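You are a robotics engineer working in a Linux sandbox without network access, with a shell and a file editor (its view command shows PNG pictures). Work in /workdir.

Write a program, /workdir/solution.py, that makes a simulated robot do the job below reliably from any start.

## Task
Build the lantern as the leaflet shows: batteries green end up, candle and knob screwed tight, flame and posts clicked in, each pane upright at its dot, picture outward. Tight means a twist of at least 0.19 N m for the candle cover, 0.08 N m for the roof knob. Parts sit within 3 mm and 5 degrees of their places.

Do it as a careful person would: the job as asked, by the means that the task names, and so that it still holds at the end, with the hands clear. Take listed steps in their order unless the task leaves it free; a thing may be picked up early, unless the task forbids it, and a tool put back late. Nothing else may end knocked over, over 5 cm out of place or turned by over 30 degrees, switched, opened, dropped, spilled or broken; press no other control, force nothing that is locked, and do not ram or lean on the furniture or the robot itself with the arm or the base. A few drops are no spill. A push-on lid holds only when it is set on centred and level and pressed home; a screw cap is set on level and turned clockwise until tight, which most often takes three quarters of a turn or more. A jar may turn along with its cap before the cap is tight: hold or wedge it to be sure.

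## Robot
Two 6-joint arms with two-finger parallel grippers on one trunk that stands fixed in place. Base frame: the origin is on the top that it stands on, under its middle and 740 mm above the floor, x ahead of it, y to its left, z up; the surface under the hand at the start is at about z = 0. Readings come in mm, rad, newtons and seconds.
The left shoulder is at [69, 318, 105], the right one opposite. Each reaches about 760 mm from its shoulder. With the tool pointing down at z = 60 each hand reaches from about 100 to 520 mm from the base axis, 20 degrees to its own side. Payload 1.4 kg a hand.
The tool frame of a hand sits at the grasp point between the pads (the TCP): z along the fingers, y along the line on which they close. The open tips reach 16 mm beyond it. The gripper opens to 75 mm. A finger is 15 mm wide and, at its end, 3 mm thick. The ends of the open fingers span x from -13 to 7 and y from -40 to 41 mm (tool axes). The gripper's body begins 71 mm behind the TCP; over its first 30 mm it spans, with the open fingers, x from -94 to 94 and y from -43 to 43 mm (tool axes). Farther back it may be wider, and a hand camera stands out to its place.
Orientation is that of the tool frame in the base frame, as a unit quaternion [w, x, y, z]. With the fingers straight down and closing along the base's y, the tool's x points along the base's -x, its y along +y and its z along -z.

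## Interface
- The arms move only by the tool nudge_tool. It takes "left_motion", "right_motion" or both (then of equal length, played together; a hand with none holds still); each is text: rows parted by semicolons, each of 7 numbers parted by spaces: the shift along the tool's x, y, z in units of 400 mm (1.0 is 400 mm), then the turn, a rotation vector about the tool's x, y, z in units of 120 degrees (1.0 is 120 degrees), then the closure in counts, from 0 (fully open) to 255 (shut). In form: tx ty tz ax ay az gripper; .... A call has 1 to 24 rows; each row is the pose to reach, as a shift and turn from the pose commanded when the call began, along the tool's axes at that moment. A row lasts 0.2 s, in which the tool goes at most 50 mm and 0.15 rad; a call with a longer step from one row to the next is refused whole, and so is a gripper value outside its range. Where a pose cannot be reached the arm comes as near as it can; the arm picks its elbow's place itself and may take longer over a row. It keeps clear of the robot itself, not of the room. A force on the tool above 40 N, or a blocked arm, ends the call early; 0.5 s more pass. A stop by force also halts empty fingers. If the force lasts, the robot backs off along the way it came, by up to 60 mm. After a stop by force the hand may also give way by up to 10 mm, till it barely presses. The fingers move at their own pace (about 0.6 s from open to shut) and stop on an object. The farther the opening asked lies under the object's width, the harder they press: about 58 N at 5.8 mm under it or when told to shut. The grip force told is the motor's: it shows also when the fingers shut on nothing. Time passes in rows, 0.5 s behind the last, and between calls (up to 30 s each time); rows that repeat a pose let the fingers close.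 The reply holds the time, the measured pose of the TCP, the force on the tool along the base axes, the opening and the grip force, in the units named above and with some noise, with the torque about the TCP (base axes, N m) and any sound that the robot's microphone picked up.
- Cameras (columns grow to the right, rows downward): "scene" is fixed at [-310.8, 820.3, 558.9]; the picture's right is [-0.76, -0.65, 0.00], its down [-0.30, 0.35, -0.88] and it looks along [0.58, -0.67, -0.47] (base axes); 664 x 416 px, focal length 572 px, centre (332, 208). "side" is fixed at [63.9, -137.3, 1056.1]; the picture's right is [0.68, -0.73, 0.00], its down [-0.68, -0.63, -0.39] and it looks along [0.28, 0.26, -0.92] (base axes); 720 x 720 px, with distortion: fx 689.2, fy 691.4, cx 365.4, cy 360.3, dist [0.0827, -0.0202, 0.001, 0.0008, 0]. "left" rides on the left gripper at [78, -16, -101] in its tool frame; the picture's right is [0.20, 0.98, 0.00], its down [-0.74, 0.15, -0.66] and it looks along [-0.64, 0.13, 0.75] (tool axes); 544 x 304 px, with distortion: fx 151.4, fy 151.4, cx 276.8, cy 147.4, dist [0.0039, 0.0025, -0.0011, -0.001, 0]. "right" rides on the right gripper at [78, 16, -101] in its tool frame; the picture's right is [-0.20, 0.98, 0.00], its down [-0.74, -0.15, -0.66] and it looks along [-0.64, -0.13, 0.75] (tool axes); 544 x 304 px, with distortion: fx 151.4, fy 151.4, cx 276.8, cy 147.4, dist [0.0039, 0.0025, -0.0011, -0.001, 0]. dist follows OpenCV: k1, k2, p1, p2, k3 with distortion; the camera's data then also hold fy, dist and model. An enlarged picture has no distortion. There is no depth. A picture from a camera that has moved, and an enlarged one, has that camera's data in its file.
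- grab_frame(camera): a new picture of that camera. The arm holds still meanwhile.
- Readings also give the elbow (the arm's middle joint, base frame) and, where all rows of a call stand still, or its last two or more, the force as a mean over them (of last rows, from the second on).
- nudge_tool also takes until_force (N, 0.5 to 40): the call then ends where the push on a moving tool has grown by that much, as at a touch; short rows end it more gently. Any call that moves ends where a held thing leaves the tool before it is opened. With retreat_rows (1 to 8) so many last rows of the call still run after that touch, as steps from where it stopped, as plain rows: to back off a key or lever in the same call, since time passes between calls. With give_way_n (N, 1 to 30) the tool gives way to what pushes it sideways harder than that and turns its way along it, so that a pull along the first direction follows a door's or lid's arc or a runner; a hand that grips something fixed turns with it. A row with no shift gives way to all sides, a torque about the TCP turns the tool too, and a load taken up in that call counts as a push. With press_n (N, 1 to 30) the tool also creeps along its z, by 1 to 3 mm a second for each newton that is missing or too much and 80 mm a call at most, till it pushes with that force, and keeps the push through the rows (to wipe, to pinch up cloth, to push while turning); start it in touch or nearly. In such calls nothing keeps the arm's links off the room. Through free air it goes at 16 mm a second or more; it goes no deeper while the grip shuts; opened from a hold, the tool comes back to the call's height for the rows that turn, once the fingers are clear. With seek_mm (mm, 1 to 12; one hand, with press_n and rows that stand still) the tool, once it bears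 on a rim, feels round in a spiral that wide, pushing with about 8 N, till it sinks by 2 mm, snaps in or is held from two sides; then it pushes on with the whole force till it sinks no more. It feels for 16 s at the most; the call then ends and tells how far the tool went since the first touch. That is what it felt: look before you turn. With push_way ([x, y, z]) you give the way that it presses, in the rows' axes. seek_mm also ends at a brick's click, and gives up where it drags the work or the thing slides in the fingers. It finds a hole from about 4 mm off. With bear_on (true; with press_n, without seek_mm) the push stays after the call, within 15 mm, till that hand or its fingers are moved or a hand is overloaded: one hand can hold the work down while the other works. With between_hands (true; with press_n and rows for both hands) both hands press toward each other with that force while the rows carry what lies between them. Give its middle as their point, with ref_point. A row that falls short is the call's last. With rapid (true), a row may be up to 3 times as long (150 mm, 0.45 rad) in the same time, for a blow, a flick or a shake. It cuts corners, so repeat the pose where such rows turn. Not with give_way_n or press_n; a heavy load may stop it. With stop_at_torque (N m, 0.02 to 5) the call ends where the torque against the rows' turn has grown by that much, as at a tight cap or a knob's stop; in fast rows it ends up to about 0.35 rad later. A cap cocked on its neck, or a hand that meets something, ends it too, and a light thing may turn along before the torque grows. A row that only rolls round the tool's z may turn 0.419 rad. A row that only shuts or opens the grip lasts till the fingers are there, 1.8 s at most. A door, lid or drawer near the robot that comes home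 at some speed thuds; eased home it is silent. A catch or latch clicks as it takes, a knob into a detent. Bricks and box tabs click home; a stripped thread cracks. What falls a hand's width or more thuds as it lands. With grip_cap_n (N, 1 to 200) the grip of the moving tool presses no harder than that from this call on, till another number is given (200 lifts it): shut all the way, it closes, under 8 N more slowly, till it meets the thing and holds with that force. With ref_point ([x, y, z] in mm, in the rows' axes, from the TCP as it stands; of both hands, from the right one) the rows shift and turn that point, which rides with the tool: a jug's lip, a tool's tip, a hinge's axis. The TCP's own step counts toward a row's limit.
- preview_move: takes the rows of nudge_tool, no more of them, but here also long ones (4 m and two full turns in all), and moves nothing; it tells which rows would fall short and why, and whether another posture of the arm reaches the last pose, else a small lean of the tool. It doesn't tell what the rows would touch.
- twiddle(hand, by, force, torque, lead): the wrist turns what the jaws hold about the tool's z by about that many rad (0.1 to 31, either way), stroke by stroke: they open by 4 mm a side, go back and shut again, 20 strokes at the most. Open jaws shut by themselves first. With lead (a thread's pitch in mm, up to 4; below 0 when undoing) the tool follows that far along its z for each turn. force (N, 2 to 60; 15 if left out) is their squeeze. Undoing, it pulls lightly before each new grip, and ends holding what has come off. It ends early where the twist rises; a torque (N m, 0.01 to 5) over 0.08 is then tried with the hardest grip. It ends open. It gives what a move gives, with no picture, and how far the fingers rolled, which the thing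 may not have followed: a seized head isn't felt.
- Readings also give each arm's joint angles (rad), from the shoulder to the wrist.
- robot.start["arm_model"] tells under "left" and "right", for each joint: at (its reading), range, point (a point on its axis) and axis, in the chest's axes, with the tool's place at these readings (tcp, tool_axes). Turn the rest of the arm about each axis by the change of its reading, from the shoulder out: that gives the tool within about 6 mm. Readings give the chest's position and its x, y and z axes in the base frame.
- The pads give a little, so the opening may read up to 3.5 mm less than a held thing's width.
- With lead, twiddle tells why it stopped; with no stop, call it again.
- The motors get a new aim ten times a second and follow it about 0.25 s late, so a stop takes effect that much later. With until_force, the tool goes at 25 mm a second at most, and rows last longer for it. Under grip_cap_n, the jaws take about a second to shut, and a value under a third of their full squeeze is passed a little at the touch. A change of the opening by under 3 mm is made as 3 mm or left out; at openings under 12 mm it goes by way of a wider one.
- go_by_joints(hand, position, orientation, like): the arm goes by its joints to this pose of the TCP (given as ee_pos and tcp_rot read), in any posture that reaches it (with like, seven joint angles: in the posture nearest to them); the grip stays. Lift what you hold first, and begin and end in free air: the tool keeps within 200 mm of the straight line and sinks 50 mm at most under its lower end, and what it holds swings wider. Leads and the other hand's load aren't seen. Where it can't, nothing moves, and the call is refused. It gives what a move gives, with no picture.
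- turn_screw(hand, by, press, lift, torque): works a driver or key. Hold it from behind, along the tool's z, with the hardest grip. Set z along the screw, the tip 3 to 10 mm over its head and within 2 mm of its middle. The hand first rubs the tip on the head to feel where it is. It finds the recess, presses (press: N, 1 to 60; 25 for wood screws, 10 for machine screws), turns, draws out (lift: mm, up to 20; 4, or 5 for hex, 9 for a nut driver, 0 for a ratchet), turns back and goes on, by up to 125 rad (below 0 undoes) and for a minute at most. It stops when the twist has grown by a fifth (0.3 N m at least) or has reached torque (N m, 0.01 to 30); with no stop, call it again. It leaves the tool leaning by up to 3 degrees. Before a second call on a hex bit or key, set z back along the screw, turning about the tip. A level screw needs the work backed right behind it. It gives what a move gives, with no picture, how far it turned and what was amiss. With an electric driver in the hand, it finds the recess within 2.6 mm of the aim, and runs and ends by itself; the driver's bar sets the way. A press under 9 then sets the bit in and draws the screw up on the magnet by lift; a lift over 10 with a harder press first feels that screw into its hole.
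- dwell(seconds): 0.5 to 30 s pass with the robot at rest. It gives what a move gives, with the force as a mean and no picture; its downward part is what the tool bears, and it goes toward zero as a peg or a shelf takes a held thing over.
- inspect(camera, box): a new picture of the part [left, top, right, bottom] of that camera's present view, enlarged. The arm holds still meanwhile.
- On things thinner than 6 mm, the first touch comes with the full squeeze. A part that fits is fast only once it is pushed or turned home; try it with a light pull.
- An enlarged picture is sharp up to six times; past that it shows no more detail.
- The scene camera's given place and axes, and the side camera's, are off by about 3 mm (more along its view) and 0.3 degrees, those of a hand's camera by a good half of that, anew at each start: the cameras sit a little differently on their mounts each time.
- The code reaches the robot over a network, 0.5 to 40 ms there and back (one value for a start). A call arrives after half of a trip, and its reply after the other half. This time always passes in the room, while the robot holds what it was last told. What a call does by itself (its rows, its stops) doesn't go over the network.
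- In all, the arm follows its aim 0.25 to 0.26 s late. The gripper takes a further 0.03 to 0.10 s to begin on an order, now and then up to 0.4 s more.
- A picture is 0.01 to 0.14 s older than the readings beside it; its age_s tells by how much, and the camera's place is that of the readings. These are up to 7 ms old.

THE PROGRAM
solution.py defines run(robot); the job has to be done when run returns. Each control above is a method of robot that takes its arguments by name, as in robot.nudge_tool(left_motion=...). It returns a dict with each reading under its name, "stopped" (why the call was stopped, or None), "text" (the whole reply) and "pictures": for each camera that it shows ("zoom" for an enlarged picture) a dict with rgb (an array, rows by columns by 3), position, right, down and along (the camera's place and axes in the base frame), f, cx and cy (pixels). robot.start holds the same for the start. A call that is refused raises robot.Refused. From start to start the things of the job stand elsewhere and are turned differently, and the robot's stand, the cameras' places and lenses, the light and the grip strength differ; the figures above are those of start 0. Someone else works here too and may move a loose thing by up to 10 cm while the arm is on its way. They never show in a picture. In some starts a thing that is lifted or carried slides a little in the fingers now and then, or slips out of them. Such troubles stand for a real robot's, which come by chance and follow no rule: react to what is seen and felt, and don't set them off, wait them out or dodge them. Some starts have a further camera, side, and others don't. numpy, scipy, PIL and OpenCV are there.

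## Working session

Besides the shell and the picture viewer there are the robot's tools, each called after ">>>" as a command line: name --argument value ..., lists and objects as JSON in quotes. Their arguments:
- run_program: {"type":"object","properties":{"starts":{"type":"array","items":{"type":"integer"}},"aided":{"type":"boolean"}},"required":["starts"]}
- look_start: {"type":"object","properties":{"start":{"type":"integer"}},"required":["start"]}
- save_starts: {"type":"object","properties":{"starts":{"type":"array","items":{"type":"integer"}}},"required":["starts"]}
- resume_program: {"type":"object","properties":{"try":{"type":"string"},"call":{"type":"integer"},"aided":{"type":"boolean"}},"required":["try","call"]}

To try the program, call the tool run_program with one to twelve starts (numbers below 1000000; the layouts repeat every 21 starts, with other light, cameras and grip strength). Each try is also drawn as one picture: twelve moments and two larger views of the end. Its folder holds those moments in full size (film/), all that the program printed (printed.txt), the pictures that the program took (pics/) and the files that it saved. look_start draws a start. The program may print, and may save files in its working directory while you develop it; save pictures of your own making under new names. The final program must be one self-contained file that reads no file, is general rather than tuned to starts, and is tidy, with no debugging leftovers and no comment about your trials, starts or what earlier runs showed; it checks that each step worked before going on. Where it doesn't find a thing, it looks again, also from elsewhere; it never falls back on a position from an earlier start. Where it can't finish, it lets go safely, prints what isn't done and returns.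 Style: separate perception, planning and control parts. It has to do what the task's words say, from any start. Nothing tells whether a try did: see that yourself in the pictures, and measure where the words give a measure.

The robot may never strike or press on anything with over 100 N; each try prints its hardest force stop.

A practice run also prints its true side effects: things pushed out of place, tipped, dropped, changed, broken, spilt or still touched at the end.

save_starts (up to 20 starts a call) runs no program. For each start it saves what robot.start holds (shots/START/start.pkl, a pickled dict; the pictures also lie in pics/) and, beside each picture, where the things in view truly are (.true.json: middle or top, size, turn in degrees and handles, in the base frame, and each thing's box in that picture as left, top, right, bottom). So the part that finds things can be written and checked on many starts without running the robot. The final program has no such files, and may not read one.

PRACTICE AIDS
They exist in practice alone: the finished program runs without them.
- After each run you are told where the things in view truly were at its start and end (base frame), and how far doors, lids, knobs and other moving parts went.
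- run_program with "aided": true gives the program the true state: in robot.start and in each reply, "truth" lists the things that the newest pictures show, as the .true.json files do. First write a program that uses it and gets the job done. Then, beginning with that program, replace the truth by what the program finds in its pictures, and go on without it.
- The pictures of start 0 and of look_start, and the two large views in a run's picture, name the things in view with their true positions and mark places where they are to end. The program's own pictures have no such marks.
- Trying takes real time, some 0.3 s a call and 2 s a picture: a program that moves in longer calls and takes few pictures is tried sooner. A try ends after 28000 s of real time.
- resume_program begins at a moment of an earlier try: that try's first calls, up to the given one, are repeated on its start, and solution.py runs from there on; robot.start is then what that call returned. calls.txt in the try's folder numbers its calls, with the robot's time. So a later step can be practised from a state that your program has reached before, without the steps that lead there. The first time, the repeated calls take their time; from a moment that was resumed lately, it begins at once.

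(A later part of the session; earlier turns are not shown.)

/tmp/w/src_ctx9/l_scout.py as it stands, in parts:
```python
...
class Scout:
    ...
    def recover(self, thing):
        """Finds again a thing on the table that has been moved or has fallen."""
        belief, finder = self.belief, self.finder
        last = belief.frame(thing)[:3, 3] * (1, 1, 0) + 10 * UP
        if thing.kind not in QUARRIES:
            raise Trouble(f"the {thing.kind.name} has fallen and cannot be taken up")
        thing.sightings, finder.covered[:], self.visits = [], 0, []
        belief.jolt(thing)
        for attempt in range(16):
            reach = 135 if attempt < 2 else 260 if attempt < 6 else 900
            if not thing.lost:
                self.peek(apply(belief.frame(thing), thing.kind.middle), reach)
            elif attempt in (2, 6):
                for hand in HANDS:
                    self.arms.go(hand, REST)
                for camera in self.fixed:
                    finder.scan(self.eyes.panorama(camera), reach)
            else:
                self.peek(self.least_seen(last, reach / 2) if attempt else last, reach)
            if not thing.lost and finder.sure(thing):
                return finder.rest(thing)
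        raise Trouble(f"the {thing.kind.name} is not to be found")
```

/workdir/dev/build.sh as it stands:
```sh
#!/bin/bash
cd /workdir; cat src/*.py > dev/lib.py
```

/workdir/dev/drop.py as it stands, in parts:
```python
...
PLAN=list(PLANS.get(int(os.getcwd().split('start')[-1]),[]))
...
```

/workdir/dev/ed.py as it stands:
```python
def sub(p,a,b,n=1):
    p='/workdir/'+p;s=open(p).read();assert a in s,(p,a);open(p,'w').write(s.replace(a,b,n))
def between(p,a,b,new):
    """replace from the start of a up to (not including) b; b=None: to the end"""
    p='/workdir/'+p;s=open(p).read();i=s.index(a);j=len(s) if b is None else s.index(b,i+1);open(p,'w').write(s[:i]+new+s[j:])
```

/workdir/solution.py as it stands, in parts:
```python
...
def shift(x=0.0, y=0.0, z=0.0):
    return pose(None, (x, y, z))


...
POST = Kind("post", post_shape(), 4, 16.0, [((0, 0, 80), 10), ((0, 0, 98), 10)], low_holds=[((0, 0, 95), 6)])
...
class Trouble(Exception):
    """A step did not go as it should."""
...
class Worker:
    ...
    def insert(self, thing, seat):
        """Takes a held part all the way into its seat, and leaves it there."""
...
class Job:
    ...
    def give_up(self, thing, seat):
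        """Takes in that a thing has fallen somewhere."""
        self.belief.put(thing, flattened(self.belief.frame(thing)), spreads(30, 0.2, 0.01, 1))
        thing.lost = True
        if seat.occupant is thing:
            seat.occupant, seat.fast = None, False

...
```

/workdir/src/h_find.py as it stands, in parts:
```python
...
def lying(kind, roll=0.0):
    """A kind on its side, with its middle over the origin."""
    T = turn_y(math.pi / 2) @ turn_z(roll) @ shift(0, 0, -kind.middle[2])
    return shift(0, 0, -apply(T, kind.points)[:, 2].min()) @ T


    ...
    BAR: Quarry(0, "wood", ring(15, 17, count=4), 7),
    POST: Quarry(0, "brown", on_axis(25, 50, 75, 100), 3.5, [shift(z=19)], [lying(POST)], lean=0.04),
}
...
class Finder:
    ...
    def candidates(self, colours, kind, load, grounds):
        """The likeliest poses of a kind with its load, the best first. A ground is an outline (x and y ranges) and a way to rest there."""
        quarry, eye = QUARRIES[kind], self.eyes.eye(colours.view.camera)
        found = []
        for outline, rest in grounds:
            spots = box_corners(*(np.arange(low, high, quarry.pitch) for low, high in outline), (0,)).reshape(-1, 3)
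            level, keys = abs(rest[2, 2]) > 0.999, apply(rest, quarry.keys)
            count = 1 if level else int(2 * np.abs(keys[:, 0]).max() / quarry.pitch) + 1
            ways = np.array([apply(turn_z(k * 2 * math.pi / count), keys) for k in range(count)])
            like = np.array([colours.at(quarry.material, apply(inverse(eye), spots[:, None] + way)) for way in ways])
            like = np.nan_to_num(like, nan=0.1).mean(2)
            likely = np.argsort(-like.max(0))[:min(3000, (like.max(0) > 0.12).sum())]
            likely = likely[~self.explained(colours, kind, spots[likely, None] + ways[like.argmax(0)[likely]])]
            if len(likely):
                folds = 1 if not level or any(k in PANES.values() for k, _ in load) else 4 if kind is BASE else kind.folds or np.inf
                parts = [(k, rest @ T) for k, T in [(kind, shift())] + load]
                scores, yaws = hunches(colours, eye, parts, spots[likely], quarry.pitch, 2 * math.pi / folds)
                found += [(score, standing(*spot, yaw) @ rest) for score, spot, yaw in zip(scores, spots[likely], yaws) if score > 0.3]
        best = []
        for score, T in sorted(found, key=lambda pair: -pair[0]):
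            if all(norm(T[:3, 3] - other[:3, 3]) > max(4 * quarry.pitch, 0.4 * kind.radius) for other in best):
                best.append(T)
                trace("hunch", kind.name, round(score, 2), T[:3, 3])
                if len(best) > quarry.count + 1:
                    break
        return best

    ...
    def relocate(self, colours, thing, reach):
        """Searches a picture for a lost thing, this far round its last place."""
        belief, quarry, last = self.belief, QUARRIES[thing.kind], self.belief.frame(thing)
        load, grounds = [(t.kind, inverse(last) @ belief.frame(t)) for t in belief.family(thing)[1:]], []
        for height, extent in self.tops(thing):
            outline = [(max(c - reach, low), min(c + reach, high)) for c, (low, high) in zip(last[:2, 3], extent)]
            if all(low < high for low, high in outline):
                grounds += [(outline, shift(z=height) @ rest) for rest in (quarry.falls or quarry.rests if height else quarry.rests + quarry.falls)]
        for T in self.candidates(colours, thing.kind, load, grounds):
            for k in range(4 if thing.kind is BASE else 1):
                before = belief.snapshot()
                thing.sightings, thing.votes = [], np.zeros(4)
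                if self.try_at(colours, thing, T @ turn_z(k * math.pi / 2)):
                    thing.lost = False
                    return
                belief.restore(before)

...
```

```bash
cd /workdir && python - <<'EOF'
import sys;sys.path.insert(0,'dev')
from ed import sub,between
sub('src/h_find.py',"(quarry.falls or quarry.rests if height else quarry.rests + quarry.falls)]","quarry.rests + quarry.falls]")
sub('src/h_find.py',"for low, high in outline), (0,)).reshape(-1, 3)","for low, high in outline), (0,))")
EOF
dev/build.sh
cat >> dev/drop.py <<'EOF'
ONLY=[p for p in PLAN if isinstance(p,str)];PLAN=[p for p in PLAN if not isinstance(p,str)]
_steps=lib.leaflet_steps
def steps(base):
    for s in _steps(base):
        if not ONLY or any(o in s.name for o in ONLY): yield s
lib.leaflet_steps=steps
EOF
cat > dev/drops.txt <<'EOF'
{162:['battery','post 1','post 2',('battery','carry'),('battery','seat'),('battery','carry'),('post','carry')],
 166:['battery','post 1','post 2',('battery','seat'),('battery','carry'),('post','lift')],
 164:['battery','cover','flame',('flame','seat')],
 160:['post 1','post 2','post 3',('post','carry'),('post','seat'),('post','low')],
 151:['post 1','post 2','post 3',('post','carry'),('post','carry')],
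}
EOF
cp dev/drop.py solution.py; cd /tmp/w && ls /workdir/runs/*/survey.pkl | wc -l && time OMP_NUM_THREADS=1 python /workdir/dev/tf.py $(ls /workdir/runs/*/survey.pkl | sed 's/.*start//; s/\/.*//' | sort -un | head -8) 2>&1 | cut -c1-220
```

```text
21
105 L 0 done@ 1 cpu21 worst1.6 off2; knob [ 318. -142.    1.]; leaflet [566.  54.   0.] 3.80 vs 2.68
1 L 1 done@ 1 cpu23 worst1.4 off5; knob [ 283. -266.    1.]; leaflet [560.  60.   0.] 3.44 vs 2.46
107 L 2 done@ 11 cpu27 worst2.1 off3; knob [ 305. -140.    1.]; leaflet [578. 108.   0.] 3.77 vs 2.66
108 L 3 done@ None cpu27 worst5.0 off2; UNSURE roof [0.29]; knob [ 165. -140.    0.]; leaflet [566. 168.   0.] 4.63 vs 2.94
110 L 5 done@ None cpu19 worst2.7 off5; UNSURE battery [2.21, 0.9, 0.6]; knob [235.  40.   1.]; leaflet [578. 132.   0.] 4.35 vs 2.73
109 L 4 done@ 11 cpu23 worst2.3 off6; extra flame 0.33/2.79 [561. 597.  12.]; knob [ 197. -432.    1.]; leaflet [590. -60.   0.] 3.35 vs 2.69
111 L 6 done@ 8 cpu19 worst1.4 off3; knob [219. -60.   2.]; leaflet [578. 132.   0.] 4.19 vs 2.63
112 L 7 done@ 11 cpu17 worst2.1 off6; knob [381.  87.  12.]; leaflet [566. 210.   0.] 3.32 vs 2.66
real	1m31.338s
user	2m55.194s
sys	0m3.031s
```

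>>> run_program --starts '[162,166,164,160,151]'

```text
start 162: the program ran to its end; ended at 332 s after 609 calls; force stops 0; side effects: none; picture: runs/039_start162/film.png
truly, at the start (base frame, mm): lantern base middle [292.0, -66.0, 19.0], turned -82.0 degrees; battery middle [186.0, -44.0, 25.0], turned 56.0 degrees; battery middle [128.0, -321.0, 25.0], turned 118.0 degrees; battery middle [406.0, -243.0, 25.0], turned -41.0 degrees; giraffe pane middle [188.0, 114.0, 60.0], turned -88.0 degrees; fish pane middle [267.0, 237.0, 60.0], turned -88.0 degrees; flower pane middle [187.0, 234.0, 60.0], turned -88.0 degrees; butterfly pane middle [272.0, 117.0, 60.0], turned -88.0 degrees; top frame middle [495.0, -358.0, 22.0], turned -96.0 degrees; lantern roof middle [471.0, -85.0, 35.0], turned -5.0 degrees; candle cover middle [464.0, -242.0, 31.0], turned -94.0 degrees; flame tip middle [376.0, -285.0, 6.0], turned 170.0 degrees; lantern post middle [471.0, 195.0, 71.0], turned -103.0 degrees; lantern post middle [460.0, 144.0, 71.0], turned -103.0 degrees; lantern post middle [449.0, 94.0, 71.0], turned -103.0 degrees; lantern post middle [437.0, 43.0, 71.0], turned -103.0 degrees
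truly, at the end (base frame, mm): lantern base middle [292.0, -66.0, 19.0], turned -82.0 degrees; battery middle [175.0, -82.0, 7.0], turned -91.0 degrees; battery middle [297.0, -73.0, 57.0], turned -51.0 degrees; battery middle [452.0, -206.0, 7.0], turned -80.0 degrees; giraffe pane middle [188.0, 114.0, 60.0], turned -88.0 degrees; fish pane middle [267.0, 237.0, 60.0], turned -88.0 degrees; flower pane middle [187.0, 234.0, 60.0], turned -88.0 degrees; butterfly pane middle [272.0, 117.0, 60.0], turned -88.0 degrees; top frame middle [495.0, -358.0, 22.0], turned -96.0 degrees; lantern roof middle [471.0, -85.0, 35.0], turned -5.0 degrees; candle cover middle [464.0, -242.0, 31.0], turned -94.0 degrees; flame tip middle [376.0, -285.0, 6.0], turned 170.0 degrees; lantern post middle [471.0, 195.0, 71.0], turned -103.0 degrees; lantern post middle [460.0, 144.0, 71.0], turned -103.0 degrees; lantern post middle [449.0, 94.0, 71.0], turned -103.0 degrees; lantern post middle [437.0, 43.0, 71.0], turned -103.0 degrees
Not done: middle battery and the steps after it (no way to bring the middle battery to its seat).

start 166: the program ran to its end; ended at 333 s after 423 calls; force stops 0; side effects: none; picture: runs/039_start166/film.png
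truly, at the start (base frame, mm): lantern base middle [198.0, 24.0, 19.0], turned -100.0 degrees; battery middle [523.0, -340.0, 25.0], turned 94.0 degrees; battery middle [182.0, 167.0, 25.0], turned -68.0 degrees; battery middle [363.0, 19.0, 25.0], turned 108.0 degrees; giraffe pane middle [236.0, 223.0, 60.0], turned -90.0 degrees; fish pane middle [320.0, 343.0, 60.0], turned -90.0 degrees; flower pane middle [240.0, 343.0, 60.0], turned -90.0 degrees; butterfly pane middle [320.0, 223.0, 60.0], turned -90.0 degrees; top frame middle [450.0, -241.0, 22.0], turned -88.0 degrees; lantern roof middle [467.0, -63.0, 35.0], turned -84.0 degrees; candle cover middle [349.0, -120.0, 31.0], turned -90.0 degrees; flame tip middle [270.0, -221.0, 22.0], turned 101.0 degrees; lantern post middle [441.0, 366.0, 71.0], turned -72.0 degrees; lantern post middle [457.0, 316.0, 71.0], turned -72.0 degrees; lantern post middle [473.0, 267.0, 71.0], turned -72.0 degrees; lantern post middle [489.0, 217.0, 71.0], turned -72.0 degrees
truly, at the end (base frame, mm): lantern base middle [196.0, 29.0, 19.0], turned -100.0 degrees; battery middle [196.0, 29.0, 49.0], turned 158.0 degrees; battery middle [199.0, 46.0, 49.0], turned -168.0 degrees; battery middle [193.0, 13.0, 49.0], turned -39.0 degrees; giraffe pane middle [236.0, 223.0, 60.0], turned -90.0 degrees; fish pane middle [320.0, 343.0, 60.0], turned -90.0 degrees; flower pane middle [240.0, 343.0, 60.0], turned -90.0 degrees; butterfly pane middle [320.0, 223.0, 60.0], turned -90.0 degrees; top frame middle [450.0, -241.0, 22.0], turned -88.0 degrees; lantern roof middle [467.0, -63.0, 35.0], turned -84.0 degrees; candle cover middle [349.0, -120.0, 31.0], turned -90.0 degrees; flame tip middle [270.0, -221.0, 22.0], turned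 101.0 degrees; lantern post middle [441.0, 366.0, 71.0], turned -70.0 degrees; lantern post middle [140.0, -9.0, 77.0], turned 169.0 degrees; lantern post middle [235.0, -26.0, 77.0], turned 169.0 degrees; lantern post middle [489.0, 217.0, 71.0], turned -72.0 degrees
The lantern is built.

start 164: the program ran to its end; ended at 463 s after 553 calls; force stops 0; side effects: none; picture: runs/039_start164/film.png
truly, at the start (base frame, mm): lantern base middle [307.0, -181.0, 19.0], turned 178.0 degrees; battery middle [466.0, -164.0, 25.0], turned -97.0 degrees; battery middle [470.0, -94.0, 25.0], turned 32.0 degrees; battery middle [287.0, -67.0, 25.0], turned -88.0 degrees; giraffe pane middle [242.0, 15.0, 60.0], turned -66.0 degrees; fish pane middle [270.0, 159.0, 60.0], turned -66.0 degrees; flower pane middle [197.0, 127.0, 60.0], turned -66.0 degrees; butterfly pane middle [319.0, 50.0, 60.0], turned -66.0 degrees; top frame middle [474.0, -472.0, 22.0], turned -110.0 degrees; lantern roof middle [473.0, -270.0, 35.0], turned -80.0 degrees; candle cover middle [187.0, -542.0, 31.0], turned 32.0 degrees; flame tip middle [253.0, -580.0, 6.0], turned -130.0 degrees; lantern post middle [466.0, 217.0, 71.0], turned -111.0 degrees; lantern post middle [448.0, 168.0, 71.0], turned -111.0 degrees; lantern post middle [430.0, 119.0, 71.0], turned -111.0 degrees; lantern post middle [411.0, 71.0, 71.0], turned -111.0 degrees
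truly, at the end (base frame, mm): lantern base middle [381.0, -161.0, 19.0], turned 164.0 degrees; battery middle [381.0, -161.0, 49.0], turned -95.0 degrees; battery middle [365.0, -157.0, 49.0], turned 18.0 degrees; battery middle [397.0, -166.0, 49.0], turned -104.0 degrees; giraffe pane middle [242.0, 15.0, 60.0], turned -66.0 degrees; fish pane middle [270.0, 159.0, 60.0], turned -66.0 degrees; flower pane middle [197.0, 127.0, 60.0], turned -66.0 degrees; butterfly pane middle [319.0, 50.0, 60.0], turned -66.0 degrees; top frame middle [474.0, -472.0, 22.0], turned -110.0 degrees; lantern roof middle [494.0, -279.0, 35.0], turned -102.0 degrees; candle cover middle [381.0, -161.0, 55.0], turned -73.0 degrees; flame tip middle [382.0, -161.0, 97.0], turned 165.0 degrees; lantern post middle [466.0, 217.0, 71.0], turned -111.0 degrees; lantern post middle [448.0, 168.0, 71.0], turned -111.0 degrees; lantern post middle [430.0, 119.0, 71.0], turned -111.0 degrees; lantern post middle [411.0, 71.0, 71.0], turned -111.0 degrees
The lantern is built.

start 160: the program ran to its end; ended at 333 s after 470 calls; force stops 0; side effects: none; picture: runs/039_start160/film.png
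truly, at the start (base frame, mm): lantern base middle [236.0, 214.0, 19.0], turned -90.0 degrees; battery middle [47.0, -68.0, 25.0], turned 154.0 degrees; battery middle [82.0, -73.0, 25.0], turned 91.0 degrees; battery middle [305.0, 115.0, 25.0], turned 82.0 degrees; giraffe pane middle [256.0, 389.0, 60.0], turned -64.0 degrees; fish pane middle [278.0, 534.0, 60.0], turned -64.0 degrees; flower pane middle [207.0, 498.0, 60.0], turned -64.0 degrees; butterfly pane middle [331.0, 426.0, 60.0], turned -64.0 degrees; top frame middle [371.0, -89.0, 22.0], turned -83.0 degrees; lantern roof middle [411.0, 125.0, 35.0], turned -82.0 degrees; candle cover middle [104.0, 73.0, 31.0], turned -58.0 degrees; flame tip middle [409.0, 7.0, 6.0], turned 21.0 degrees; lantern post middle [427.0, 481.0, 71.0], turned -85.0 degrees; lantern post middle [431.0, 429.0, 71.0], turned -85.0 degrees; lantern post middle [436.0, 377.0, 71.0], turned -85.0 degrees; lantern post middle [440.0, 325.0, 71.0], turned -85.0 degrees
truly, at the end (base frame, mm): lantern base middle [235.0, 214.0, 19.0], turned -90.0 degrees; battery middle [47.0, -68.0, 25.0], turned 154.0 degrees; battery middle [82.0, -73.0, 25.0], turned 91.0 degrees; battery middle [305.0, 115.0, 25.0], turned 82.0 degrees; giraffe pane middle [256.0, 389.0, 60.0], turned -64.0 degrees; fish pane middle [278.0, 534.0, 60.0], turned -64.0 degrees; flower pane middle [207.0, 498.0, 60.0], turned -64.0 degrees; butterfly pane middle [331.0, 426.0, 60.0], turned -64.0 degrees; top frame middle [371.0, -89.0, 22.0], turned -83.0 degrees; lantern roof middle [411.0, 125.0, 35.0], turned -82.0 degrees; candle cover middle [104.0, 73.0, 31.0], turned -58.0 degrees; flame tip middle [409.0, 7.0, 6.0], turned 21.0 degrees;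 lantern post middle [282.0, 262.0, 77.0], turned -91.0 degrees; lantern post middle [283.0, 166.0, 77.0], turned -90.0 degrees; lantern post middle [187.0, 166.0, 77.0], turned 180.0 degrees; lantern post middle [346.0, 305.0, 8.0], turned 69.0 degrees
The lantern is built.

start 151: the program ran to its end; ended at 247 s after 333 calls; force stops 0; side effects: none; picture: runs/039_start151/film.png
truly, at the start (base frame, mm): lantern base middle [307.0, -70.0, 19.0], turned -90.0 degrees; battery middle [352.0, -221.0, 25.0], turned 39.0 degrees; battery middle [316.0, -212.0, 25.0], turned -38.0 degrees; battery middle [149.0, -434.0, 25.0], turned 99.0 degrees; giraffe pane middle [272.0, 84.0, 60.0], turned -80.0 degrees; fish pane middle [333.0, 217.0, 60.0], turned -80.0 degrees; flower pane middle [255.0, 203.0, 60.0], turned -80.0 degrees; butterfly pane middle [355.0, 99.0, 60.0], turned -80.0 degrees; top frame middle [463.0, -382.0, 22.0], turned -62.0 degrees; lantern roof middle [470.0, -151.0, 35.0], turned 6.0 degrees; candle cover middle [139.0, -196.0, 31.0], turned -138.0 degrees; flame tip middle [319.0, -470.0, 6.0], turned -134.0 degrees; lantern post middle [526.0, 297.0, 71.0], turned -112.0 degrees; lantern post middle [507.0, 248.0, 71.0], turned -112.0 degrees; lantern post middle [487.0, 200.0, 71.0], turned -112.0 degrees; lantern post middle [468.0, 152.0, 71.0], turned -112.0 degrees
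truly, at the end (base frame, mm): lantern base middle [307.0, -69.0, 19.0], turned -91.0 degrees; battery middle [352.0, -221.0, 25.0], turned 39.0 degrees; battery middle [316.0, -212.0, 25.0], turned -38.0 degrees; battery middle [149.0, -434.0, 25.0], turned 99.0 degrees; giraffe pane middle [272.0, 84.0, 59.0], turned -80.0 degrees; fish pane middle [333.0, 217.0, 59.0], turned -80.0 degrees; flower pane middle [255.0, 203.0, 59.0], turned -80.0 degrees; butterfly pane middle [349.0, 98.0, 59.0], turned -80.0 degrees; top frame middle [463.0, -382.0, 22.0], turned -62.0 degrees; lantern roof middle [470.0, -151.0, 35.0], turned 6.0 degrees; candle cover middle [139.0, -196.0, 31.0], turned -138.0 degrees; flame tip middle [319.0, -470.0, 6.0], turned -134.0 degrees; lantern post middle [354.0, -118.0, 77.0], turned 178.0 degrees; lantern post middle [258.0, -116.0, 77.0], turned 179.0 degrees; lantern post middle [356.0, -22.0, 77.0], turned -1.0 degrees; lantern post middle [390.0, 118.0, 8.0], turned 5.0 degrees
The lantern is built.
```

```bash
cd /workdir && for s in 162 166 164 160 151; do echo "##### $s"; dev/ls 039_start$s 420 | sed 's/ aim \[[^]]*\]//g; s/ down [0-9] \[[^]]*\]//g; s/[a-z_]*:[0-9]* < //g' | cut -c1-330; done
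```

```text
##### 162
 plan middle battery [('pick', 0.1)] ['right' '12'] miss [0.4 0.4 0.7] TROUBLE FORCED DROP ('battery', 'carry') TROUBLE middle battery Dropped('lost sight of the battery')complete:2946=== CP 156 t88 trouble
 plan middle battery [('pick', 0.1)] ['right' '12'] miss [0.5 0.4 -0.9] TROUBLE FORCED DROP ('battery', 'carry') TROUBLE middle battery Dropped('lost sight of the battery')complete:2946=== CP 193 t110 trouble
 plan middle battery [('pick', 3.3)] ['right' '30'] miss [-0.6 0.2 -0.1] TROUBLE FORCED DROP ('battery', 'seat') TROUBLE middle battery Dropped('lost sight of the battery')complete:2946=== CP 234 t144 trouble
 TROUBLE middle battery Trouble('the battery is not to be found')complete:2941=== CP 434 t240 trouble
 plan middle battery [('pick', 0.1)] ['right' '12'] TROUBLE middle battery Lost('lost sight of the battery')complete:2946=== CP 437 t247 trouble
 TROUBLE middle battery Trouble('the battery is not to be found')complete:2941=== CP 607 t324 trouble
 plan middle battery [] TROUBLE middle battery Trouble('no way to bring the middle battery to its seat')complete:2946=== CP 607 t324 trouble
 plan middle battery [] TROUBLE middle battery Trouble('no way to bring the middle battery to its seat')=== END t332 c609

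##### 166
 plan middle battery [('pick', 0.1)] ['right' '12'] miss [0.9 1.6 1.9] TROUBLE FORCED DROP ('battery', 'carry') TROUBLE middle battery Dropped('lost sight of the battery')complete:2946=== CP 134 t77 trouble
 plan middle battery [('pick', 0.1)] ['right' '12'] miss [0.2 -0.8 0.5] TROUBLE FORCED DROP ('battery', 'seat') TROUBLE middle battery Dropped('lost sight of the battery')complete:2946=== CP 175 t112 trouble
 again middle battery 0.05 [0.24 -0.38] miss [-0.2 -1.4 -0.5] push 3 [0.46 -0.19] 1 DONE middle battery [0.17 -0.37]=== t146 c222 middle battery
 plan second battery [('pick', 1.0)] ['left' '32'] miss [0.4 -1.2 -0.4] push 3 [0.95 -0.06] 0 DONE second battery [0.3 -0.32]=== t175 c257 second battery
 plan third battery [('pick', 4.5), ('shift_over', 5.5)] ['left' '65'] miss [0.2 -0.1 -0.1] jolted shake base 0.69 0.87 72.64 85.01 push 3 [0.97 5.26] 1 push 8 [0.84 3.44] 1 push 16 [0.62 0.15] 1 DONE third battery [0.23 -0.59]=== t222 c304 third battery
 plan post 1 [('pick', 0.1)] ['left' '12'] miss [0.5 -0.3 0.7] TROUBLE FORCED DROP ('post', 'lift') TROUBLE post 1 Dropped('lost sight of the post')complete:2946=== CP 319 t241 trouble
 plan post 1 [('pick', 0.1)] ['left' '22'] miss [0.2 0.3 0.7] push 12 [0.31 1.25] 0 push 20 [0.2 0.27] True 0 DONE post 1 [0.06 0.35]=== t286 c381 post 1
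 plan post 2 [('pick', 0.2)] ['left' '22'] miss [-1.6 0.6 -2.] push 12 [0.54 1.84] 1 push 20 [0.39 1.78] 1 push 27 [0.35 0.49] True 1 DONE post 2 [0.19 0.25]=== t326 c420 post 2
=== END t333 c423

##### 164
 plan middle battery [('pick', 0.1)] ['right' '12'] miss [-0.2 1.1 0.3] push 3 [0.74 0.] 0 DONE middle battery [0.13 -0.39]=== t100 c154 middle battery
 plan second battery [('pick', 0.4)] ['right' '0'] miss [0.6 0.1 -1.6] push 3 [0.41 -0.26] 0 DONE second battery [0.14 -0.37]=== t128 c186 second battery
 plan third battery [('pick', 0.6)] ['right' '42'] miss [0.6 0.4 -1.2] jolted shake base 0.30 0.94 64.08 150.43 jolted jolt base 0.30 0.93 64.08 157.03 push 3 [0.86 0.37] 0 DONE third battery [0.17 -0.36]=== t162 c230 third battery
 plan candle cover [('pick', 0.1)] ['right' '10'] miss [-0.4 -0.4 0.4] screw [1.3 1.27 0.04 4.06] screw [2.8 2.77 0.04 2.83] screw [0.5 0.49 0.08 2.69] screw [1.4 1.39 0.11 2.17] screw [0.8 0.78 0.09 1.73] screw [0.5 0.48 0.08 1.42] screw [0.5 0.48 0.07 1.09] screw [0.5 0.49 0.02 1.08] screw [0.5 0.48 0.07 0.84] screw [0.5 0.48 
 plan flame [('pick', 4.8), ('slide', 5.3), ('shift_over', 10.6)] ['right' '80'] miss [0.1 -0.3 -0.5] TROUBLE FORCED DROP ('flame', 'seat') jolted jolt candle cover 0.53 1.0 14.65 27.94 jolted jolt candle cover 0.53 1.0 14.00 27.87 jolted jolt candle cover 0.5 1.0 13.08 27.85 jolted jolt candle cover 0.57 0.92 15.43 25.90 jolted
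 TROUBLE flame Dropped('lost sight of the flame')complete:2946=== CP 498 t412 trouble
 jolted unsettle flame 0.58 0.78 55.63 63.82 again flame 0.05 [0.62 2.48] miss [-0. -0.3 -0.] push 12 [0.71 1.84] 2 push 20 [0.53 0.46] True 2 DONE flame [0.38 0.65]=== t456 c550 flame
=== END t463 c553

##### 160
 plan post 1 [('pick', 0.2)] ['left' '22'] miss [1.6 0.1 -0.4] TROUBLE FORCED DROP ('post', 'low') jolted jolt post 0.67 0.83 32.89 44.68 TROUBLE FORCED DROP ('post', 'carry') TROUBLE post 1 Dropped('lost sight of the post')complete:2946=== CP 137 t78 trouble
 TROUBLE post 1 Trouble('the post is not to be found')complete:2941=== CP 314 t173 trouble
 plan post 1 [('pick', 0.2)] ['left' '22'] miss [-0.7 0.6 0.5] TROUBLE FORCED DROP ('post', 'seat') TROUBLE post 1 Dropped('lost sight of the post')complete:2946=== CP 331 t195 trouble
 again post 1 0.07 [0.33 1.62] miss [-1.9 0.5 -1.4] push 12 [0.67 1.38] 0 push 20 [0.65 1.44] 1 push 27 [0.57 0.53] True 0 DONE post 1 [0.18 0.18]=== t252 c386 post 1
 plan post 2 [('pick', 0.1)] ['left' '22'] miss [-0.1 1.6 -0.9] push 12 [0.24 1.53] 0 push 20 [0.26 1.53] 1 push 27 [0.03 0.23] True 0 DONE post 2 [0.17 0.22]=== t292 c432 post 2
 plan post 3 [('pick', 0.1)] ['left' '22'] miss [0.7 0.6 -0.4] push 12 [0.47 1.55] 1 push 20 [0.47 0.39] True 0 DONE post 3 [0.26 0.19]=== t325 c467 post 3
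=== END t333 c470

##### 151
 plan post 1 [('pick', 0.1)] ['left' '22'] miss [0.4 0.4 -0.7] TROUBLE FORCED DROP ('post', 'carry') TROUBLE post 1 Dropped('lost sight of the post')complete:2946=== CP 134 t83 trouble
 plan post 1 [('pick', 0.1)] ['left' '22'] miss [-0.8 -0.4 -1.3] TROUBLE FORCED DROP ('post', 'carry') TROUBLE post 1 Dropped('lost sight of the post')complete:2946=== CP 193 t118 trouble
 plan post 1 [('pick', 0.1)] ['left' '22'] miss [0.2 -0.1 1.1] push 12 [0.37 0.11] True 1 DONE post 1 [0.18 -0.19]=== t155 c249 post 1
 plan post 2 [('pick', 0.2)] ['left' '32'] miss [0.4 -0.4 -0.6] jolted jolt post 0.62 0.76 110.95 120.93 push 12 [0.72 1.53] 1 push 20 [0.18 1.29] 1 push 27 [0.29 0.09] True 0 DONE post 2 [0.2 -0.07]=== t199 c295 post 2
 plan post 3 [('pick', 3.2), ('slide', 3.7)] ['left' '65'] miss [-0.2 0.1 -1.7] push 12 [0.44 1.79] 1 push 20 [0.3 0.4] True 0 DONE post 3 [0.09 0.2]=== t240 c330 post 3
=== END t247 c333
```

```bash
cd /workdir/runs && awk '/FORCED DROP/{f=1} f' 039_start162/log.txt | grep "TROUBLE\|battery" | grep -v "^  v\|bearings" | cut -c1-90 | awk '{$1=$1};1' | tr '\n' ';' | cut -c1-5000; echo; echo; awk '/Dropped/{f=1} f' 039_start160/log.txt | grep "TROUBLE\|post " | grep -v "^  v\|bearings\|rack" | cut -c1-90 | awk '{$1=$1};1' | head -50 | tr '\n' ';' | cut -c1-3000
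```

```text
TROUBLE FORCED DROP ('battery', 'carry');TROUBLE middle battery Dropped('lost sight of the battery');sight battery 0.87 60 [ 411.67 -240.24 -0.12];hunch battery 0.59 [155.13 -80.81 6.7 ];hunch battery 0.46 [156.18 -92.99 6.7 ];hunch battery 0.45 [182.53 -85.81 0. ];hunch battery 0.34 [242.36 -82.63 6.7 ];hunch battery 0.32 [ 200.94 -123.2 6.7 ];sight battery 0.77 59 [154.26 -79.69 6.69];sight battery 0.65 51 [154.07 -79.49 6.72];plan middle battery [('pick', 0.1)] ['right' '12'];TROUBLE FORCED DROP ('battery', 'carry');TROUBLE middle battery Dropped('lost sight of the battery');hunch battery 0.6 [ 431.27 -207.16 6.7 ];hunch battery 0.37 [ 441.27 -204.66 6.7 ];sight battery 0.77 60 [ 432.5 -208.01 6.69];sight battery 0.75 39 [154.82 -78.84 6.41];sight battery 0.78 30 [ 432.52 -207.96 6.71];plan middle battery [('pick', 3.3)] ['right' '30'];TROUBLE FORCED DROP ('battery', 'seat');TROUBLE middle battery Dropped('lost sight of the battery');sight battery 0.78 36 [154.81 -78.85 6.35];sight battery 0.57 33 [154.86 -78.79 6.41];hunch battery 0.52 [272.53 -55.17 30.23];hunch battery 0.47 [288.51 -49.46 6.7 ];hunch battery 0.47 [309.67 -76.29 23.53];hunch battery 0.46 [276.01 -44.46 6.7 ];hunch battery 0.45 [314.45 -45.87 30.23];sight battery 0.81 53 [154.88 -78.84 6.41];hunch battery 0.41 [309.75 -73.78 28.51];hunch battery 0.4 [314.75 -66.28 23.51];hunch battery 0.39 [329.86 -36.63 5. ];hunch battery 0.38 [334.86 -26.63 0. ];hunch battery 0.37 [308.82 -45.42 30.21];sight battery 0.92 28 [154.98 -78.95 6.62];sight battery 0.91 20 [ 432.91 -208.38 6.83];hunch battery 0.75 [ 269.38 -182.15 6.7 ];hunch battery 0.63 [ 286.88 -116.6 30.18];hunch battery 0.63 [158.74 118.01 6.7 ];hunch battery 0.58 [ 266.88 -194.65 6.7 ];hunch battery 0.54 [144.39 92.11 6.7 ];sight battery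 0.66 52 [ 287.49 -112.34 30.18];sight battery 0.9 61 [154.91 -79.14 6.65];sight battery 0.89 60 [ 432.83 -207.86 7.33];sight battery 0.04 58 [ 287.47 -112.47 30.18];sight battery 0.8 60 [154.87 -79.12 6.45];sight battery 0.82 61 [ 432.83 -207.89 7.46];sight battery 0.02 58 [ 287.4 -112.48 30.18];hunch battery 0.63 [304.77 -73.63 23.47];hunch battery 0.5 [297.4 -62.48 5. ];hunch battery 0.38 [311.76 -83.88 30.17];hunch battery 0.38 [279.43 -71.96 6.7 ];hunch battery 0.36 [170.2 97.47 21.65];sight battery 0.68 57 [154.86 -79.1 6.38];hunch battery 0.53 [319.93 -64.98 0. ];hunch battery 0.52 [309.75 -76.11 23.48];hunch battery 0.5 [275.12 -52.49 30.18];hunch battery 0.47 [292.53 -47.48 6.7 ];hunch battery 0.46 [314.54 -43.19 30.18];sight battery 0.76 60 [154.67 -79.16 6.38];hunch battery 0.59 [297.34 -70.64 30.18];hunch battery 0.54 [292.34 -60.64 30.18];hunch battery 0.51 [295.02 -74.5 6.7 ];hunch battery 0.44 [300.96 -83.33 6.7 ];hunch battery 0.38 [304.75 -94.92 5. ];sight battery 0.92 28 [154.72 -79.17 6.45];sight battery 0.9 20 [ 432.78 -207.84 7.42];hunch battery 0.75 [ 269.52 -180.51 6.7 ];hunch battery 0.59 [156.39 114.64 6.7 ];hunch battery 0.58 [ 267.02 -195.51 6.7 ];hunch battery 0.56 [139.53 83.75 6.7 ];hunch battery 0.52 [147.03 96.25 6.7 ];sight battery 0.92 61 [154.72 -79.22 6.43];sight battery 0.91 60 [ 432.81 -207.8 7.56];hunch battery 0.55 [278.91 -49.81 30.17];hunch battery 0.53 [284.23 -48.76 6.7 ];hunch battery 0.47 [313.7 -35.91 6.7 ];hunch battery 0.46 [308.38 -36.96 30.17];hunch battery 0.4 [278.66 -60.33 6.7 ];sight battery 0.75 61 [154.73 -79.21 6.41];hunch battery 0.45 [295.03 7.86 30.16];hunch battery 0.43 [315.37 56.37 6.7 ];hunch battery 0.43 [284.77 8.99 30.16];hunch battery 0.42 [314.19 -27.27 30.16];hunch battery 0.42 [327.03 13.75 6.7 ];sight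 battery 0.74 61 [154.73 -79.21 6.41];hunch battery 0.47 [284.76 11.5 30.16];hunch battery 0.45 [295.02 7.88 30.16];hunch battery 0.44 [321.16 60.33 6.7 ];hunch battery 0.41 [314.19 -27.25 30.16];hunch battery 0.4 [305.37 53.87 6.7 ];sight battery 0.94 59 [154.79 -79.22 6.46];sight battery 0.91 60 [ 432.81 -207.88 7.26];hunch battery 0.68 [340. -97.5 0. ];hunch battery 0.67 [318.71 -79.36 30.16];hunch battery 0.64 [332.5 -92.5 5. ];hunch battery 0.63 [ 349.23 -103.76 6.7 ];hunch battery 0.58 [304.76 -73.48 28.46];sight battery 0.95 59 [154.78 -79.24 6.47];sight battery 0.91 60 [ 432.82 -207.92 7.16];hunch battery 0.68 [337.5 -95. 5. ];hunch battery 0.67 [316.23 -76.91 30.17];hunch battery 0.62 [326.23 -84.41 30.17];hunch battery 0.62 [ 351.46 -100.88 6.7 ];hunch battery 0.55 [304.77 -73.53 28.47];sight battery 0.94 59 [154.76 -79.24 6.47];sight battery 0.91 60 [ 432.81 -207.94 7.1 ];hunch battery 0.71 [340. -97.5 0. ];hunch battery 0.69 [318.72 -79.43 30.17];hunch battery 0.66 [332.5 -92.5 5. ];hunch battery 0.65 [ 351.46 -100.88 6.7 ];hunch battery 0.59 [304.76 -73.55 28.47];sight battery 0.94 59 [154.74 -79.24 6.47];sight battery 0.91 60 [ 432.8 -207.95 7.07];hunch battery 0.67 [316.2 -76.95 30.17];hunch battery 0.65 [340. -97.5 0. ];hunch battery 0.62 [ 351.46 -100.88 6.7 ];hunch battery 0.62 [326.2 -84.45 30.17];hunch battery 0.6 [332.5 -92.5 5. ];sight battery 0.82 59 [ 432.81 -20


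TROUBLE post 1 Dropped('lost sight of the post');hunch post 0.71 [382.17 254.11 19. ];hunch post 0.59 [435.59 249.83 7.8 ];sight post 0.67 76 [387.66 255.43 18.99];sight post 0.23 29 [387.65 255.57 18.99];sight post 0.14 59 [387.82 254.04 18.98];hunch post 0.57 [386.82 239.04 19. ];hunch post 0.53 [365.82 386.04 19. ];hunch post 0.34 [170.71 -21.32 25.34];hunch post 0.33 [245.32 377.81 22.76];hunch post 0.35 [220.87 426.8 22.76];hunch post 0.35 [252.37 363.8 22.76];sight post 0.7 35 [222.49 424.08 23.35];sight post 0.41 71 [222.21 424.5 23.35];sight post 0.05 19 [222.15 424.6 23.35];sight post 0.43 73 [222.47 424.35 23.36];sight post 0.14 28 [222.44 424.36 23.36];hunch post 0.44 [203.53 537.64 33.92];hunch post 0.43 [265.51 581.49 7.8 ];hunch post 0.45 [ 447.07 -108.13 7.8 ];hunch post 0.37 [377.37 -48.57 7.8 ];hunch post 0.42 [189.38 474.74 22.72];hunch post 0.37 [238.64 387.21 22.72];sight post 0.72 31 [191.24 474.93 23.24];sight post 0.42 74 [191.57 475.39 23.26];sight post 0.27 41 [191.51 475.44 23.26];sight post 0.05 74 [192.39 474.94 23.25];hunch post 0.46 [453.33 370.74 7.8 ];hunch post 0.46 [484.83 377.74 7.8 ];hunch post 0.45 [ 346.21 -167.9 7.8 ];hunch post 0.45 [ 384.21 -161.35 7.8 ];TROUBLE post 1 Trouble('the post is not to be found');plan post 1 [('pick', 0.2)] ['left' '22'];TROUBLE FORCED DROP ('post', 'seat');TROUBLE post 1 Dropped('lost sight of the post');hunch post 0.52 [274.18 339.68 7.8 ];hunch post 0.49 [264.03 329.18 22.74];again post 1 0.0765258158447461 [0.33 1.62];DONE post 1 [0.18 0.18];=== t252 c386 real289 cpu49 post 1;plan post 2 [('pick', 0.1)] ['left' '22'];DONE post 2 [0.17 0.22];=== t292 c432 real345 cpu51 post 2;plan post 3 [('pick', 0.1)] ['left' '22'];DONE post 3 [0.26 0.19];=== t325 c467 real387 cpu52 post 3;
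```

```bash
cd /workdir/runs/039_start160 && ls film; awk '/Dropped/{f=1} f' log.txt | grep "  c1[3-9][0-9]\|  c2[01][0-9]" | cut -c1-75 | head -20; python - <<'EOF'
import cv2,numpy as np,glob,json
def sheet(ns):
    ims=[]
    for n in ns:
        f=glob.glob(f'pics/{n:03d}_zoom.png')
        im=cv2.imread(f[0]) if f else np.zeros((304,544,3),np.uint8)
        im=cv2.resize(im,(320,180));cv2.putText(im,str(n),(3,14),0,.5,(0,255,255),1);ims.append(im)
    return np.vstack([np.hstack([ims[c*3+r] for c in range(3)]) for r in range(3)])
import re
ns=sorted(int(re.findall(r'(\d+)_zoom',f)[0]) for f in glob.glob('pics/*_zoom.png'))
ns=[n for n in ns if n>137][:9]
cv2.imwrite('/workdir/view/a.png',sheet(ns))
EOF
```

```text
00_0s.png
01_17s.png
02_46s.png
03_63s.png
04_80s.png
05_100s.png
06_133s.png
07_163s.png
08_193s.png
09_233s.png
10_289s.png
11_333s.png
  c138 t79.0 nudge_tool left rows1  pos [376.8, 254.7, 202.0] F [-0.2, 1.2,
  c139 t79.9 nudge_tool right rows1  pos [250.5, -299.2, 311.2] F [-0.5, 0.
  c140 t81.8 nudge_tool left rows7  pos [335.1, 214.8, 179.9] F [-2.1, -0.3
  c150 t84.6 nudge_tool right rows1  pos [250.5, -299.2, 311.2] F [0.2, 1.8
  c151 t87.3 nudge_tool left rows11  pos [355.9, 171.8, 192.5] F [0.0, 1.9,
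  c161 t88.7 nudge_tool right rows1  pos [250.9, -299.0, 311.6] F [0.1, 0.6
  c162 t91.0 nudge_tool left rows9  pos [381.5, 333.8, 239.0] F [-0.6, -1.5
  c172 t94.4 nudge_tool right rows1  pos [250.9, -299.0, 311.5] F [-0.7, 0.
  c173 t96.9 nudge_tool left rows10  pos [265.5, 181.6, 169.6] F [-2.0, -0.
  c183 t100.0 nudge_tool right rows1  pos [250.9, -299.1, 311.5] F [-0.7, 0
  c193 t102.7 nudge_tool right rows1  pos [250.9, -299.1, 311.5] F [-0.3, -
  c194 t106.7 nudge_tool left rows17  pos [179.8, 485.0, 181.4] F [1.8, 0.5
  c204 t107.9 nudge_tool right rows1  pos [250.8, -298.9, 311.5] F [0.4, -0
  c205 t112.0 nudge_tool left rows18  pos [253.8, 477.8, 214.4] F [-0.5, -0
  c215 t113.2 nudge_tool right rows1  pos [251.1, -297.9, 311.4] F [0.0, -1
  c216 t117.5 nudge_tool left rows19  pos [120.3, 629.9, 185.2] F [-0.1, -0
```

View /workdir/view/a.png

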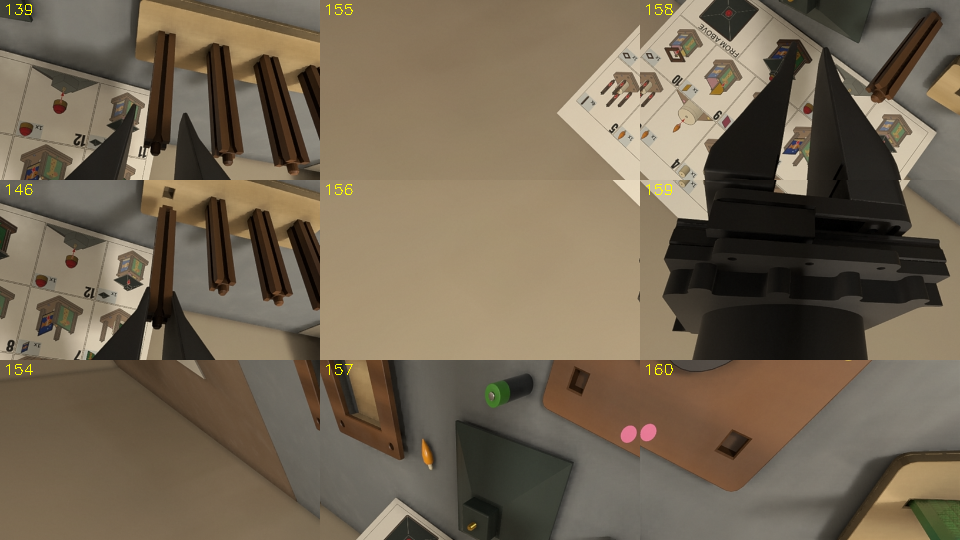

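```bash
cd /workdir && python - <<'EOF'
import sys;sys.path.insert(0,'dev')
from ed import sub,between
sub('src/h_find.py',"[shift(z=19)], [lying(POST)], lean=0.04)","[shift(z=19)], [lying(POST), shift(z=12)], lean=0.04)")
sub('src/l_scout.py',"""        raise Trouble(f"the {thing.kind.name} is not to be found")""","""        thing.lost = True
        raise Trouble(f"the {thing.kind.name} is not to be found")""")
EOF
dev/build.sh
cat > dev/drops.txt <<'EOF'
{162:['post','frame','roof',('frame','carry'),('roof','carry')],
 166:['post','frame','roof','knob',('frame','lift'),('roof','seat'),('knob','carry')],
 164:['battery','cover',('cover','carry')],
 160:['post','giraffe','fish',('giraffe','seat'),('fish','low')],
 151:['battery','cover','flame',('cover','seat'),('flame','carry')],
}
EOF
cp dev/drop.py solution.py
```

```text
(no output)
```

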